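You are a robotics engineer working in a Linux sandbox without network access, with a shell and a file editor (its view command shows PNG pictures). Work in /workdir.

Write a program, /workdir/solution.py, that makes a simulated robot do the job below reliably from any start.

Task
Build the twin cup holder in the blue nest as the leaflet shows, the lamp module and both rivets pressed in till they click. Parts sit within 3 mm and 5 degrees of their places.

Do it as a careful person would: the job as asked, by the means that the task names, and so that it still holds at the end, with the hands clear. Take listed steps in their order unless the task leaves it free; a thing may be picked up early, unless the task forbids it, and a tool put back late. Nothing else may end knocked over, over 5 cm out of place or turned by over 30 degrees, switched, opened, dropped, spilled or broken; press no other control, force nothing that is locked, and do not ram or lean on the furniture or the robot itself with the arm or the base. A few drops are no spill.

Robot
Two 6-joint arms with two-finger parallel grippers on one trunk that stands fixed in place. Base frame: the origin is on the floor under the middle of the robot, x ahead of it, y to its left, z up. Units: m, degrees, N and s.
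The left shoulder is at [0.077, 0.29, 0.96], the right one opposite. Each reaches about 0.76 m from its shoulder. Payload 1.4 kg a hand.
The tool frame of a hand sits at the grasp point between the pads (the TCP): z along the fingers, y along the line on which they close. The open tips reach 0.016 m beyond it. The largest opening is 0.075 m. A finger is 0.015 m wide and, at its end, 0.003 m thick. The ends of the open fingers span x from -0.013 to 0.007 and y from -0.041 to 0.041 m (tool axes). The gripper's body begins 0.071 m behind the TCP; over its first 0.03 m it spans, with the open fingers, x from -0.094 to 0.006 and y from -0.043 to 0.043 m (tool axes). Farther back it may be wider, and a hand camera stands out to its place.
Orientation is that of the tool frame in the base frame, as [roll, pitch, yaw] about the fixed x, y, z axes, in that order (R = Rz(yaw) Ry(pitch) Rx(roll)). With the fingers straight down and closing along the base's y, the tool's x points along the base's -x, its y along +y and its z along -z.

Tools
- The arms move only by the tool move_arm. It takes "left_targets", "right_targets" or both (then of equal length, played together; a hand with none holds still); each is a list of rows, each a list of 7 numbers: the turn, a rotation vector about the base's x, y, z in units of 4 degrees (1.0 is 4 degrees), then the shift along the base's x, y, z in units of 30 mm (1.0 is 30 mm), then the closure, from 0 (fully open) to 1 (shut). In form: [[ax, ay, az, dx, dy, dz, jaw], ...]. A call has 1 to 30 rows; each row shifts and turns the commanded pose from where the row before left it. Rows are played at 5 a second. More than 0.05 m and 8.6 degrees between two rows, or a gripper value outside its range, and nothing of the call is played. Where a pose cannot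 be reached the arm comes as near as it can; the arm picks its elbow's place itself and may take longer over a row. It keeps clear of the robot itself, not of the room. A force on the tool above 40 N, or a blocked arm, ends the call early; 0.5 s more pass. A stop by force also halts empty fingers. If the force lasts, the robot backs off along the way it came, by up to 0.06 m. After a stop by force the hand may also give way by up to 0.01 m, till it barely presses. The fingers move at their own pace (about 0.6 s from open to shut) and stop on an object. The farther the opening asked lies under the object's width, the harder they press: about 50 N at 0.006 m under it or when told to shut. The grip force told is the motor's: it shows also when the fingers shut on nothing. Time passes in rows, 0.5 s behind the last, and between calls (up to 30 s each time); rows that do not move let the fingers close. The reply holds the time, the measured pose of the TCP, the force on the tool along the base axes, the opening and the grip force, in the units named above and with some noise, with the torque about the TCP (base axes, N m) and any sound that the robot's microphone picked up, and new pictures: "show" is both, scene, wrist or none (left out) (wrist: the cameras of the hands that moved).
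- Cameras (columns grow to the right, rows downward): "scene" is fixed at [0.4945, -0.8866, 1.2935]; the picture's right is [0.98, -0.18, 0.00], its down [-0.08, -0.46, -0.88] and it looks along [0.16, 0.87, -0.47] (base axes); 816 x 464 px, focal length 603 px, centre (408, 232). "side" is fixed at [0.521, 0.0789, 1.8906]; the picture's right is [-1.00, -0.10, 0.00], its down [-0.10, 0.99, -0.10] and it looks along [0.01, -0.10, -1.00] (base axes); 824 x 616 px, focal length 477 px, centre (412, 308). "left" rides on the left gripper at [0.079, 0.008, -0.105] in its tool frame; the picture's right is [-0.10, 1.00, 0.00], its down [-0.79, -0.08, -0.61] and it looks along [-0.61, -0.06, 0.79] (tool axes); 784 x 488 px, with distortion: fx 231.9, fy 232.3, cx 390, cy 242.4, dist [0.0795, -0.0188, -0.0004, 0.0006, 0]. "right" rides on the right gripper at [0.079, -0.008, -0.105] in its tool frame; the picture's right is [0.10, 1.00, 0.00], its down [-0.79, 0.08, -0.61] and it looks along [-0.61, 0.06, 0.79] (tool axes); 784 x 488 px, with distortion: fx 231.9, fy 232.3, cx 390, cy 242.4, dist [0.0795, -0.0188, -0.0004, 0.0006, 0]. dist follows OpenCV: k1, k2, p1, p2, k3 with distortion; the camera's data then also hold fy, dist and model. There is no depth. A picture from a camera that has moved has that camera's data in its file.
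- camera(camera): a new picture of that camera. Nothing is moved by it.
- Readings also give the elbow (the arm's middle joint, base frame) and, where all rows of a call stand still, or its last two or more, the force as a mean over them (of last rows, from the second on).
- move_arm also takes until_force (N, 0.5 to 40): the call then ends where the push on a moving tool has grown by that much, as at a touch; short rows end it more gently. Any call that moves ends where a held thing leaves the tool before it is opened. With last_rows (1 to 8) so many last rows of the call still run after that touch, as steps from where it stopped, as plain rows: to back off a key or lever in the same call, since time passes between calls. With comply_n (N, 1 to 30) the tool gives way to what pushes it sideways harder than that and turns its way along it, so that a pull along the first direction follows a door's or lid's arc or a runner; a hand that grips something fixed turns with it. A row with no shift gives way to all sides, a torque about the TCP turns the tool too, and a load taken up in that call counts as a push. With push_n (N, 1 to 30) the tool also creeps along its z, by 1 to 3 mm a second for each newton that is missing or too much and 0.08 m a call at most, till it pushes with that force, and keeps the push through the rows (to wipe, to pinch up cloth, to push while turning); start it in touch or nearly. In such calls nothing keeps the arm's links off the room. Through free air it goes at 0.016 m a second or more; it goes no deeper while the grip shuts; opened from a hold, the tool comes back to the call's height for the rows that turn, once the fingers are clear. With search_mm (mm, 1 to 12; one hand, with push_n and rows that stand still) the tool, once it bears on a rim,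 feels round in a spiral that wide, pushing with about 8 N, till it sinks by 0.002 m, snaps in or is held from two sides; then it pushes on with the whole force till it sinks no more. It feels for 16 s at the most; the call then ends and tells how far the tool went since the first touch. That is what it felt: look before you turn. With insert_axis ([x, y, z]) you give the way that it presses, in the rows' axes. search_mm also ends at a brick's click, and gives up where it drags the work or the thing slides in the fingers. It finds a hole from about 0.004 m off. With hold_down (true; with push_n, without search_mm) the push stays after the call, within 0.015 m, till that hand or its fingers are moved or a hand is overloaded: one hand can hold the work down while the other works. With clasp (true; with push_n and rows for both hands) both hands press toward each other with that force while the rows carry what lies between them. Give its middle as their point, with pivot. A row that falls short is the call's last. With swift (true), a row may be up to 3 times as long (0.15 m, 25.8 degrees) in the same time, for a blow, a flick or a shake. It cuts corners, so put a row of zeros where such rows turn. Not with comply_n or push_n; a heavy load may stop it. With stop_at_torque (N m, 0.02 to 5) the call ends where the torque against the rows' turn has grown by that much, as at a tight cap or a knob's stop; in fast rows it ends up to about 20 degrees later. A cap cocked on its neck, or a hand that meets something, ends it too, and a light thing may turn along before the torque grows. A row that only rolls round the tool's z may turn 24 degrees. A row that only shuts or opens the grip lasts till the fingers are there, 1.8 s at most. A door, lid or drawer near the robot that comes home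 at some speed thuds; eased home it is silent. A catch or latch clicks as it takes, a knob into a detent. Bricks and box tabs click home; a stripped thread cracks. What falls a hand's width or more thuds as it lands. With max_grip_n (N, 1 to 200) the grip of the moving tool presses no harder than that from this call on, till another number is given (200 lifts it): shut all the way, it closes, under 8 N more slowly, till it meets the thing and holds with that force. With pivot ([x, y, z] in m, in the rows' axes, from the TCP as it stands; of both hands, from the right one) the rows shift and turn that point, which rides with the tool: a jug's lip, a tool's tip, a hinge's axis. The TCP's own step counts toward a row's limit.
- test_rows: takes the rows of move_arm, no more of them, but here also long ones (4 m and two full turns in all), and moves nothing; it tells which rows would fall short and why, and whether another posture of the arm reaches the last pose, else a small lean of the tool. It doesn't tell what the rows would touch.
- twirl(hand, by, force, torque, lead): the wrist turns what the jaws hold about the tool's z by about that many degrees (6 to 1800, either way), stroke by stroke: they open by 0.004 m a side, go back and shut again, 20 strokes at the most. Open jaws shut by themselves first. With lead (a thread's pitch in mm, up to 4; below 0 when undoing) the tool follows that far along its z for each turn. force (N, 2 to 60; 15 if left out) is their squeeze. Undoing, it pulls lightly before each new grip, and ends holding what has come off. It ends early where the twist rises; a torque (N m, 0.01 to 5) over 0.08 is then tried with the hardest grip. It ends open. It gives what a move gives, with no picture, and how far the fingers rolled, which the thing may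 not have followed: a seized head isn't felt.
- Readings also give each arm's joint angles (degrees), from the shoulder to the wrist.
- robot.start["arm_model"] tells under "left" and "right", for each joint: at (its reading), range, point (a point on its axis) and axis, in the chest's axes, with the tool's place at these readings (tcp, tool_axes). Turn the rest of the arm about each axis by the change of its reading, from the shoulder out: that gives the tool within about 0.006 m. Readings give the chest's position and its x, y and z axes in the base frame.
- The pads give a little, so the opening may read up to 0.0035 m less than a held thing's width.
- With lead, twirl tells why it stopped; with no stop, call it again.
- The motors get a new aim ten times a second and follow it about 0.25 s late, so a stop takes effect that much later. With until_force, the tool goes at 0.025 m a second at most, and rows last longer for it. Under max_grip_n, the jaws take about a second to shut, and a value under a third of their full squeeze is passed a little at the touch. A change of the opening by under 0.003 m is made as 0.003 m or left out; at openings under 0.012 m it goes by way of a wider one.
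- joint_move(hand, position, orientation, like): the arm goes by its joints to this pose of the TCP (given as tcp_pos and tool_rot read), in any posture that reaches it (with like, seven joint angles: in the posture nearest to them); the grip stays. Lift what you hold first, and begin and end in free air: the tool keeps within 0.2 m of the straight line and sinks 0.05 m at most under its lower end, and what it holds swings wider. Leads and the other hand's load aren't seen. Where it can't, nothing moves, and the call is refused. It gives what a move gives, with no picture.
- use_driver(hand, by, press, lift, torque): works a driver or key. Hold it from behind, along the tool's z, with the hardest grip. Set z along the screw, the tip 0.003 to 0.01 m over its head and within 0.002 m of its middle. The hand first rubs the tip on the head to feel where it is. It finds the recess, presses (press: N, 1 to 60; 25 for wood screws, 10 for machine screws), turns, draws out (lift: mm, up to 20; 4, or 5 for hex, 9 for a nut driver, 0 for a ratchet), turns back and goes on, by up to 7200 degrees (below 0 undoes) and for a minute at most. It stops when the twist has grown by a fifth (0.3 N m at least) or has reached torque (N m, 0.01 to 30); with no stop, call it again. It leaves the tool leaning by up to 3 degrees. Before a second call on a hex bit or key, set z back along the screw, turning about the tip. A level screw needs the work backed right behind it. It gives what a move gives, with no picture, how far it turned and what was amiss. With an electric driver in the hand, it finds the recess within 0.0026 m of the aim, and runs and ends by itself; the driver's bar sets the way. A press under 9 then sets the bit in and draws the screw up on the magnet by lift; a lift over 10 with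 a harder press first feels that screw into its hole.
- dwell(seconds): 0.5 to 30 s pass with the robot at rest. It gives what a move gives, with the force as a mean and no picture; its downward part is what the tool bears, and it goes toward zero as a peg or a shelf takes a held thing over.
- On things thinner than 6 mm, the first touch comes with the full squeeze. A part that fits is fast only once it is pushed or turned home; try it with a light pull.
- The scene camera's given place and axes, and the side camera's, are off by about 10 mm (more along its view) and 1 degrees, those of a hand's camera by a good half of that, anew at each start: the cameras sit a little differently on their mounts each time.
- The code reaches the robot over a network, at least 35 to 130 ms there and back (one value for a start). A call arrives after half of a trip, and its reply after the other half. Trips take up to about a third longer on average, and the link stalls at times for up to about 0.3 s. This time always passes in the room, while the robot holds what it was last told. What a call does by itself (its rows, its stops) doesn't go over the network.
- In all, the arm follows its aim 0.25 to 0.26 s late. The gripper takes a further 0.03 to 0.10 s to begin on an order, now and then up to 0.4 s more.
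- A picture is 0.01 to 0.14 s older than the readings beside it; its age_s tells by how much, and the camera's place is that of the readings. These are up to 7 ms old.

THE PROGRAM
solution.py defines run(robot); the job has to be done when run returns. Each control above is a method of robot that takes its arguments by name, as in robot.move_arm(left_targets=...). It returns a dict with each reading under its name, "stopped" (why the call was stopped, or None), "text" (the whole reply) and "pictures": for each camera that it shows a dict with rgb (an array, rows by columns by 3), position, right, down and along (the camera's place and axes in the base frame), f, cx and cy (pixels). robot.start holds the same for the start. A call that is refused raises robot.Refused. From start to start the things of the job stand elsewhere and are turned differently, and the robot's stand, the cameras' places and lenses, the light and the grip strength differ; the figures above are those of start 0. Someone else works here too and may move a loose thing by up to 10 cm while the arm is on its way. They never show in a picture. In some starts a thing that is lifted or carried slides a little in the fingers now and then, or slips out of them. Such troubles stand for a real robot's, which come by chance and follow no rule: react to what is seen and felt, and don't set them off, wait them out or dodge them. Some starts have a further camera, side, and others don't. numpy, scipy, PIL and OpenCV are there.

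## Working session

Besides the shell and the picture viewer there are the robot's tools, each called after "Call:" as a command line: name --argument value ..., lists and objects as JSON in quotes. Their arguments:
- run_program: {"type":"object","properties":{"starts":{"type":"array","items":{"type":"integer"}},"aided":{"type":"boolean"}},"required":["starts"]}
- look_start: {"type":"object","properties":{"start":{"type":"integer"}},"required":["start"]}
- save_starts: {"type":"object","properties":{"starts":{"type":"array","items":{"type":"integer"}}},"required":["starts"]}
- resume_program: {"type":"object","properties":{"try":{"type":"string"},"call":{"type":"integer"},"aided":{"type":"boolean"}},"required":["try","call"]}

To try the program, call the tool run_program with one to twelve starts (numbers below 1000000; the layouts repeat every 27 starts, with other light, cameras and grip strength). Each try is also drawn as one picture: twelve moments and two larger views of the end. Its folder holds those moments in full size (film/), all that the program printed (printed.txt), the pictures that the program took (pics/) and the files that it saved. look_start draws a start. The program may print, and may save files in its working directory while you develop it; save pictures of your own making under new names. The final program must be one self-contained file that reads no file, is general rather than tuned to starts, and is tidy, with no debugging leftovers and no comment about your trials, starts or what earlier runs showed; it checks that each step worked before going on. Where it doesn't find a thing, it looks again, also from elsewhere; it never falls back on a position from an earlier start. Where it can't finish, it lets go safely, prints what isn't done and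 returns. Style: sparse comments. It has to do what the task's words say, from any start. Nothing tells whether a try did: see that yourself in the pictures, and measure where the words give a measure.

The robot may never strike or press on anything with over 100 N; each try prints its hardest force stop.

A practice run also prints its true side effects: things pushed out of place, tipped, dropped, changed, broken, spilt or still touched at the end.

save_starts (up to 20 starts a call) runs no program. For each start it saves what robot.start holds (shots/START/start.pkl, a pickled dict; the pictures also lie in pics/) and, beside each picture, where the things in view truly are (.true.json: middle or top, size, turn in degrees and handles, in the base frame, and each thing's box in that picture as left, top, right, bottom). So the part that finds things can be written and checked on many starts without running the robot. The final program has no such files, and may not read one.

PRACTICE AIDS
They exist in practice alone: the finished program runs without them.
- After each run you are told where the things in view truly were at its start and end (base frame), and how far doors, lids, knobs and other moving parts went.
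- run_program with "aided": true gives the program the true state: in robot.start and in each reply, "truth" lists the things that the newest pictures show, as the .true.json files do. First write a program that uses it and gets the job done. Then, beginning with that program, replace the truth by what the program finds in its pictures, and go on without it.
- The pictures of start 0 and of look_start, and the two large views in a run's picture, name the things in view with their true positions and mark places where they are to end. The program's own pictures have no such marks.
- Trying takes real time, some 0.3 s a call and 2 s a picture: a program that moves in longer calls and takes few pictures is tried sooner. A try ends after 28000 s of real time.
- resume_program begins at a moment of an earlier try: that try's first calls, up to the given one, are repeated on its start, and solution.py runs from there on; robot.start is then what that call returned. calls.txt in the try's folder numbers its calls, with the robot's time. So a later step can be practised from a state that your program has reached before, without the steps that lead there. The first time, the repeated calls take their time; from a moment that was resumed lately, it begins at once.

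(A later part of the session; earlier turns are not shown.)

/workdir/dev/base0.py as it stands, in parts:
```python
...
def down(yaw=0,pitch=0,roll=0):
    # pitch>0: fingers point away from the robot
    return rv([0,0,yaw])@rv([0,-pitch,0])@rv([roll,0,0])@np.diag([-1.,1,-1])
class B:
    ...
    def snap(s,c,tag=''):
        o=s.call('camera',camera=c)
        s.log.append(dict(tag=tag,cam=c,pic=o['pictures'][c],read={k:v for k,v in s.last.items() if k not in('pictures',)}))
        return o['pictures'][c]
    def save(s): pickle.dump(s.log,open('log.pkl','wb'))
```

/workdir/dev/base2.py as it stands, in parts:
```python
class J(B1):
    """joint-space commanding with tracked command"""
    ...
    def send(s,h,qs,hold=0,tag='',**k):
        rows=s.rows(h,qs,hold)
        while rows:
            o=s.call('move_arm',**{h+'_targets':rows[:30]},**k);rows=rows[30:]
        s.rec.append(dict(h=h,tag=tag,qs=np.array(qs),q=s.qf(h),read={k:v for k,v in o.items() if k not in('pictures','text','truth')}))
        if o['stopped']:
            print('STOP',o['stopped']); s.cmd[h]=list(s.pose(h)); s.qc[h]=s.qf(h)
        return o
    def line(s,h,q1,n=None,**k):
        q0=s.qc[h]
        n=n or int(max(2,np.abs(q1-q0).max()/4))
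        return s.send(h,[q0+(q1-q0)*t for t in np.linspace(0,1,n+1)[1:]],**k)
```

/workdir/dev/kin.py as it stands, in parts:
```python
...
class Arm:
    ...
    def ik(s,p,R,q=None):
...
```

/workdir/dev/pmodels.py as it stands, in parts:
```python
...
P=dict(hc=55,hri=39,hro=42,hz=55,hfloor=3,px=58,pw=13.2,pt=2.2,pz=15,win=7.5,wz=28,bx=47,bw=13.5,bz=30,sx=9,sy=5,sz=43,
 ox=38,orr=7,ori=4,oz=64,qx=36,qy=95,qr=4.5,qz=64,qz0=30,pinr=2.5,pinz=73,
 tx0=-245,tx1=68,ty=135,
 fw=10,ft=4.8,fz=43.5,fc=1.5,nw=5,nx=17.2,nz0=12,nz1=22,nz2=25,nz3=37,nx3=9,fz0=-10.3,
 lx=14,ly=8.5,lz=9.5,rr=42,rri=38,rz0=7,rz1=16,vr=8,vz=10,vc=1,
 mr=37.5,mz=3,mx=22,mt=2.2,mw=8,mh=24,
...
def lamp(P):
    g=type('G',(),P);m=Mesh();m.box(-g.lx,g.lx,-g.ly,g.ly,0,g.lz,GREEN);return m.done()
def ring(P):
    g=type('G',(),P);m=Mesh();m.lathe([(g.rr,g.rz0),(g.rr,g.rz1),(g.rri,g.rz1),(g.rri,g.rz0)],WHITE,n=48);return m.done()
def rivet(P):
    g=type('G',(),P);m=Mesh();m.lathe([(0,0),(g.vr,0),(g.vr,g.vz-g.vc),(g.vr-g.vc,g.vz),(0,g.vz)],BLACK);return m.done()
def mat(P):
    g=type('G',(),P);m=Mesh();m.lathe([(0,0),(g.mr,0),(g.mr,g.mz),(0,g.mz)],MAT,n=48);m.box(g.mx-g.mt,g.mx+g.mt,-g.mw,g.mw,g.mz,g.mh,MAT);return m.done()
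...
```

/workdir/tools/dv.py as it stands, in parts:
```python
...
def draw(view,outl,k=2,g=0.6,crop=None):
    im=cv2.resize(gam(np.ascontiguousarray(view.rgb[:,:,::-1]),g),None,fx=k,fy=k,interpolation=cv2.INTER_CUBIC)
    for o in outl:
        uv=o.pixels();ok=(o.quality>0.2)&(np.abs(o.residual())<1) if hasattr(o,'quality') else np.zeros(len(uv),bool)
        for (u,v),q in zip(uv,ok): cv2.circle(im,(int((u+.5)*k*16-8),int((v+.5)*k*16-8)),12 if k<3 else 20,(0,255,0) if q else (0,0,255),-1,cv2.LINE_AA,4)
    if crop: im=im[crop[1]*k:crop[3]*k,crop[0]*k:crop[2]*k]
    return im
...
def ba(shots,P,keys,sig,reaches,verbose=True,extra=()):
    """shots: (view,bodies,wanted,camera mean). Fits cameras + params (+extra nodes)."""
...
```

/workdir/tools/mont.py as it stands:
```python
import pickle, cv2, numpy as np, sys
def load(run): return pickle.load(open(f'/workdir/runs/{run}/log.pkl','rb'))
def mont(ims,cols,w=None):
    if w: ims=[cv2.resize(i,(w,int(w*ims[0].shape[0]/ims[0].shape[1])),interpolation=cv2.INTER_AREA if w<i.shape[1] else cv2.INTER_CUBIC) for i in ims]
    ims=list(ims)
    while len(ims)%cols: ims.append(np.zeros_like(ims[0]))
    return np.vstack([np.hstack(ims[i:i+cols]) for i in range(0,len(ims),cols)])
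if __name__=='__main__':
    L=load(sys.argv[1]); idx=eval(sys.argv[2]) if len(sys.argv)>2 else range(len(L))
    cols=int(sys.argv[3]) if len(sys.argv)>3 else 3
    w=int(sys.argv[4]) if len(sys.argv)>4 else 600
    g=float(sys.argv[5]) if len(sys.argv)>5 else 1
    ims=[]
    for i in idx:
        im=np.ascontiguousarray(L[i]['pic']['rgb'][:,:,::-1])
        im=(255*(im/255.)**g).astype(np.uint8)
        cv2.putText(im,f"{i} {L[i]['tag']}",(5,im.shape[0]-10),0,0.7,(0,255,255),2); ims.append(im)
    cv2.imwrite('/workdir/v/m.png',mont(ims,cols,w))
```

View /workdir/v/m.png

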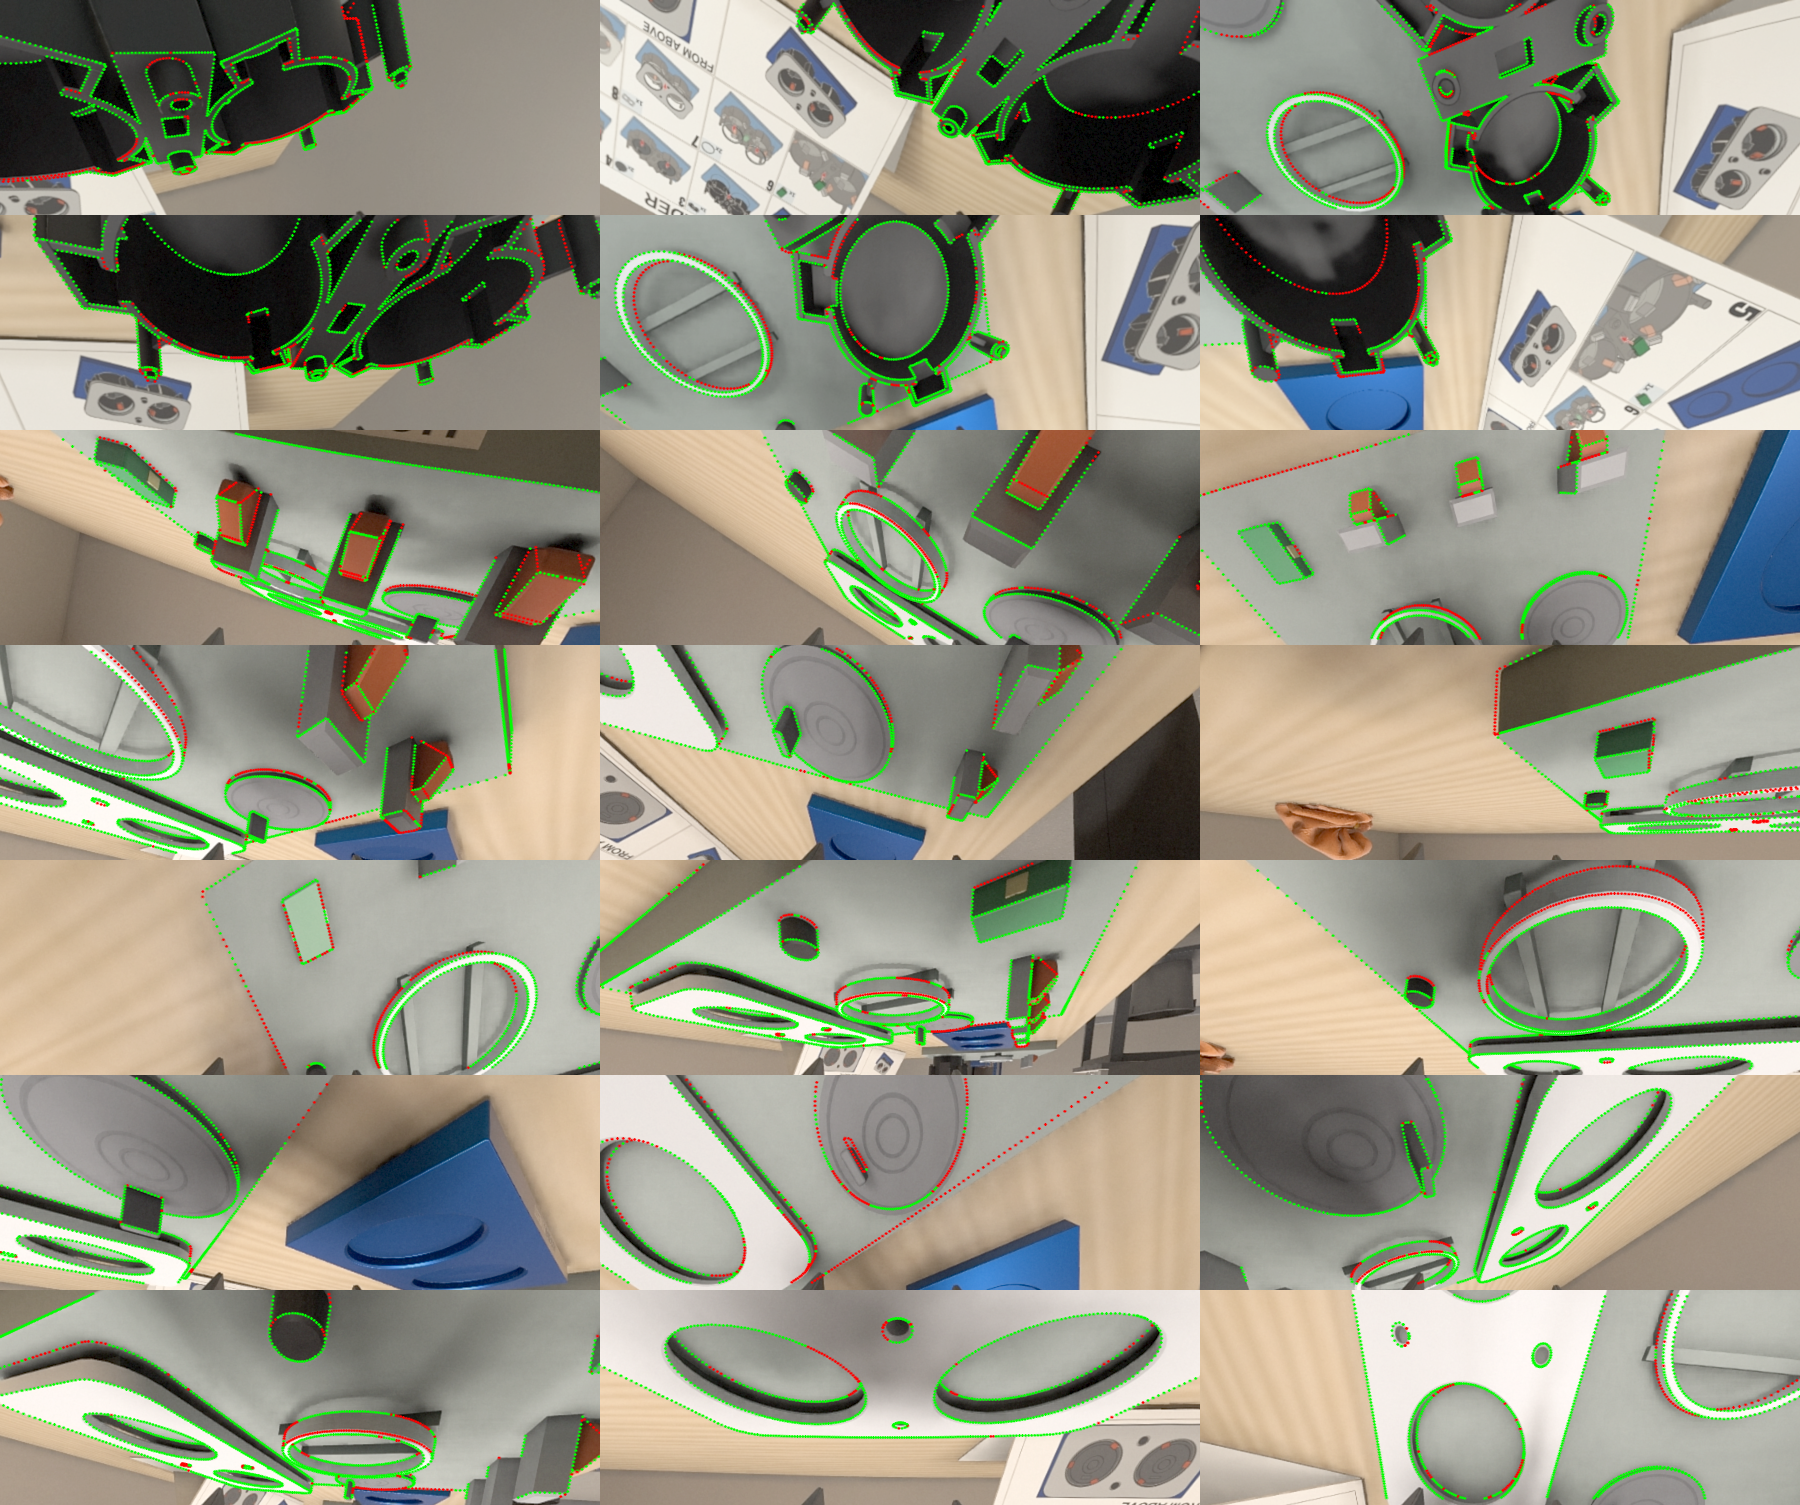

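```bash
cd /workdir
cp /tmp/ba.pkl dev/ba1.pkl
cat > dev/ex6.py <<'E'
def run(robot):
    b=J(robot);np.set_printoptions(precision=2,suppress=True,linewidth=150)
    def to(h,p,R,**k):
        q,e=b.arm[h].ik(np.array(p,float),R,b.qc[h])
        if e>1e-3: print('ik',p,e)
        return b.line(h,q,**k)
    for h,s in(('right',-1),('left',1)):
        to(h,[0.44,0.03+0.03*s,0.83],down(-15*s,8),hold=1)
        for j in(0,.35,.6,.85,1):
            b.jaw[h]=j;b.send(h,[b.qc[h]],hold=4);b.snap(h,f'jaw {b.last[h+"_finger_gap"]}')
        b.jaw[h]=0.5
        to(h,[0.35,0.3*s,0.95],down(0,10))
    # cross views
    to('right',[0.46,-0.02,0.84],down(0,20),hold=1)
    for p,R in(([0.44,0.075,0.93],down(-70,0)),([0.47,0.05,0.86],down(-90,20)),([0.40,0.07,0.83],down(-50,20))):
        to('left',p,R,hold=2);b.snap('left','cross')
    to('left',[0.35,0.3,0.95],down(0,10));b.snap('side');b.snap('scene')
    # backlash test in front of the nest/housing
    h='right';to(h,[0.5,-0.3,0.9],down(0,25));to(h,[0.5,-0.27,0.82],down(0,25),hold=1);q1=b.qc[h].copy()
    for sg in([1,0,0,0,1,1],[-1,0,0,0,-1,-1],[0,1,1,1,0,0],[0,-1,-1,-1,0,0],[1,0,0,0,-1,1],[-1,0,0,0,1,-1]):
        sg=np.array(sg);b.send(h,[q1-sg*a for a in(1.5,2.5,2.5,1.5,.6,0)],hold=1);b.snap(h,'lash')
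    to(h,[0.45,-0.27,0.92],down(0,25))
    # drag
    b.jaw[h]=1
    to(h,[0.60,-0.03,0.85],down(22,50));to(h,[0.62,-0.025,0.80],down(22,50),hold=1);b.snap(h,'nest')
    o=to(h,[0.62,-0.025,0.745],down(22,50),n=10,hold=1);print(o['right_tcp_pos'],o['right_ft_force']);b.snap(h,'nest')
    for x in(0.59,0.56,0.53,0.5):
        o=to(h,[x,-0.025,0.745],down(22,48),n=5);print(o['right_tcp_pos'],o['right_ft_force'],[t['centre'] for t in o.get('truth',[]) if 'nest' in t['name']])
    b.snap('scene')
    to(h,[0.5,-0.025,0.85],down(22,48))
    b.save()
E
cat dev/base0.py dev/kin.py dev/base1.py dev/base2.py dev/ex6.py > solution.py
```

```text
(no output)
```

Call:
run_program --starts '[0]' --aided true

```text
start 0: the program ran to its end; ended at 74 s after 60 calls; force stops 0; side effects: none; picture: runs/008_start0/film.png
truly, at the start (base frame, m): assembly nest middle [0.648, 0.032, 0.749], turned -94.0 degrees; holder housing middle [0.686, 0.341, 0.798], turned -91.0 degrees; trim plate middle [0.688, -0.251, 0.773], turned -92.0 degrees; well mat middle [0.553, 0.429, 0.774], turned -91.0 degrees; light ring middle [0.552, 0.318, 0.773], turned -91.0 degrees; centring finger middle [0.461, 0.433, 0.774], turned -91.0 degrees; centring finger middle [0.46, 0.378, 0.774], turned -91.0 degrees; centring finger middle [0.46, 0.323, 0.774], turned -91.0 degrees; well mat middle [0.557, -0.159, 0.774], turned -92.0 degrees; light ring middle [0.553, -0.27, 0.773], turned -92.0 degrees; centring finger middle [0.465, -0.153, 0.774], turned -92.0 degrees; centring finger middle [0.463, -0.208, 0.774], turned -92.0 degrees; centring finger middle [0.461, -0.263, 0.774], turned -92.0 degrees; push rivet middle [0.551, 0.232, 0.758], turned -91.0 degrees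; push rivet middle [0.55, -0.356, 0.758], turned -92.0 degrees; lamp module middle [0.465, -0.328, 0.761], turned -92.0 degrees
truly, at the end (base frame, m): assembly nest middle [0.64, 0.03, 0.749], turned -97.0 degrees; holder housing middle [0.686, 0.341, 0.798], turned -91.0 degrees; trim plate middle [0.688, -0.251, 0.773], turned -92.0 degrees; well mat middle [0.553, 0.429, 0.774], turned -91.0 degrees; light ring middle [0.552, 0.318, 0.773], turned -91.0 degrees; centring finger middle [0.461, 0.433, 0.774], turned -91.0 degrees; centring finger middle [0.46, 0.378, 0.774], turned -91.0 degrees; centring finger middle [0.46, 0.323, 0.774], turned -91.0 degrees; well mat middle [0.557, -0.159, 0.774], turned -92.0 degrees; light ring middle [0.553, -0.27, 0.773], turned -92.0 degrees; centring finger middle [0.465, -0.153, 0.774], turned -92.0 degrees; centring finger middle [0.463, -0.208, 0.774], turned -92.0 degrees; centring finger middle [0.461, -0.263, 0.774], turned -92.0 degrees; push rivet middle [0.551, 0.232, 0.758], turned -91.0 degrees; push rivet middle [0.55, -0.356, 0.758], turned -92.0 degrees; lamp module middle [0.465, -0.328, 0.761], turned -92.0 degrees
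[0.6343, -0.0166, 0.7779] [-3.8, -2.8, 5.2]
[0.6155, -0.0126, 0.7786] [6.2, 2.6, 1.8] [[0.648, 0.032, 0.749]]
[0.5942, -0.0126, 0.7803] [10.5, 4.4, -1.0] [[0.648, 0.032, 0.749]]
[0.5719, -0.0166, 0.788] [8.2, 2.0, 0.6] [[0.641, 0.03, 0.749]]
[0.5278, -0.0165, 0.7703] [6.2, 1.8, 0.9] [[0.64, 0.03, 0.749]]
```

```bash
cd /workdir; python3 tools/mont.py $(ls runs | tail -1) "[0,2,4,5,8,9,10,11,12,14,21,22]" 3 640 0.55
```

```text
(no output)
```

View /workdir/v/m.png

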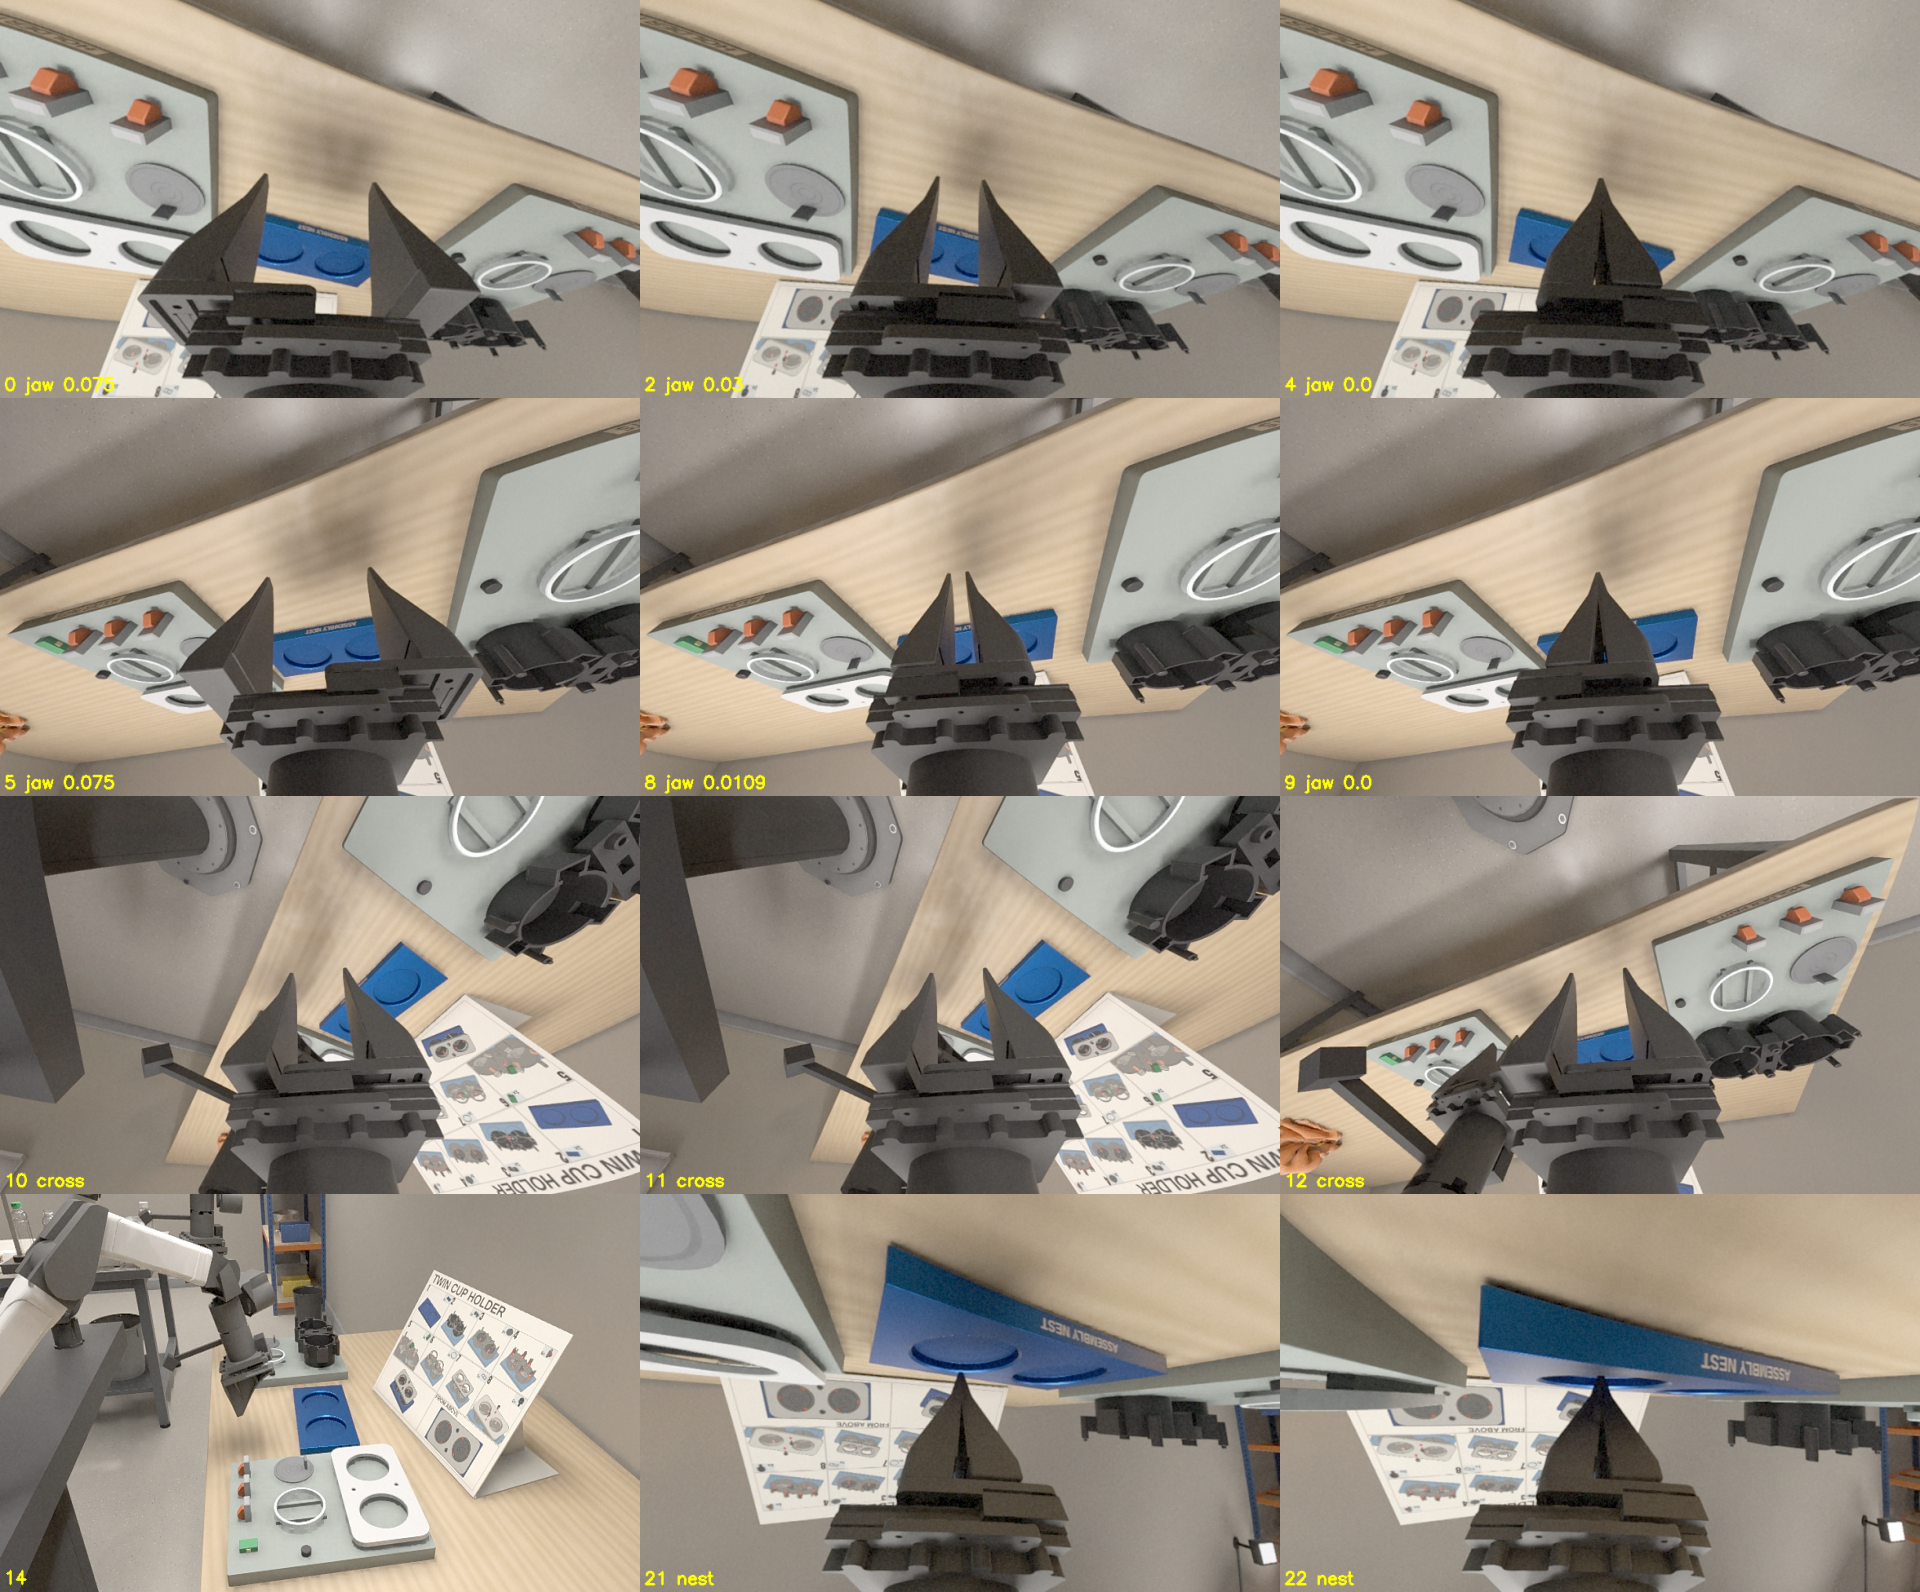

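```bash
cd /workdir && ls -R . | grep -v '^shots' | head -80 && wc -l src/* dev/*.py tools/*.py
```

```text
.:
dev
pics
runs
solution.py
src
start0
tools
v

./dev:
ba1.pkl
base0.py
base1.py
base2.py
ex1.py
ex2.py
ex3.py
ex4.py
ex5.py
ex6.py
kin.py
pmodels.py
views.json

./pics:

./runs:
003_start0
004_start11
005_start11
006_start0
007_start0
007_start1
007_start2
008_start0

./runs/003_start0:
calls.txt
film
film.png
log.pkl
pics
printed.txt
solution.py

./runs/003_start0/film:
00_0s.png
01_0s.png
02_5s.png
03_5s.png
04_5s.png
05_11s.png
06_11s.png
07_14s.png
08_14s.png
09_14s.png
10_14s.png
11_14s.png

./runs/003_start0/pics:
000_left.json
000_left.png
000_right.json
000_right.png
000_scene.json
000_scene.png
000_side.json
000_side.png
003_right.json
003_right.png
005_right.json
005_right.png
008_right.json
008_right.png
010_right.json
010_right.png
012_right.json
012_right.png
  136 src/a_geom.py
  252 src/c_vision.py
   30 dev/base0.py
   25 dev/base1.py
   31 dev/base2.py
   14 dev/ex1.py
   22 dev/ex2.py
   17 dev/ex3.py
   28 dev/ex4.py
   33 dev/ex5.py
   31 dev/ex6.py
   33 dev/kin.py
   64 dev/pmodels.py
   27 tools/cam.py
   69 tools/dv.py
   18 tools/fit1.py
   19 tools/fit2.py
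   22 tools/leaf.py
   11 tools/ls_starts.py
   18 tools/mont.py
   52 tools/views.py
  952 total
```

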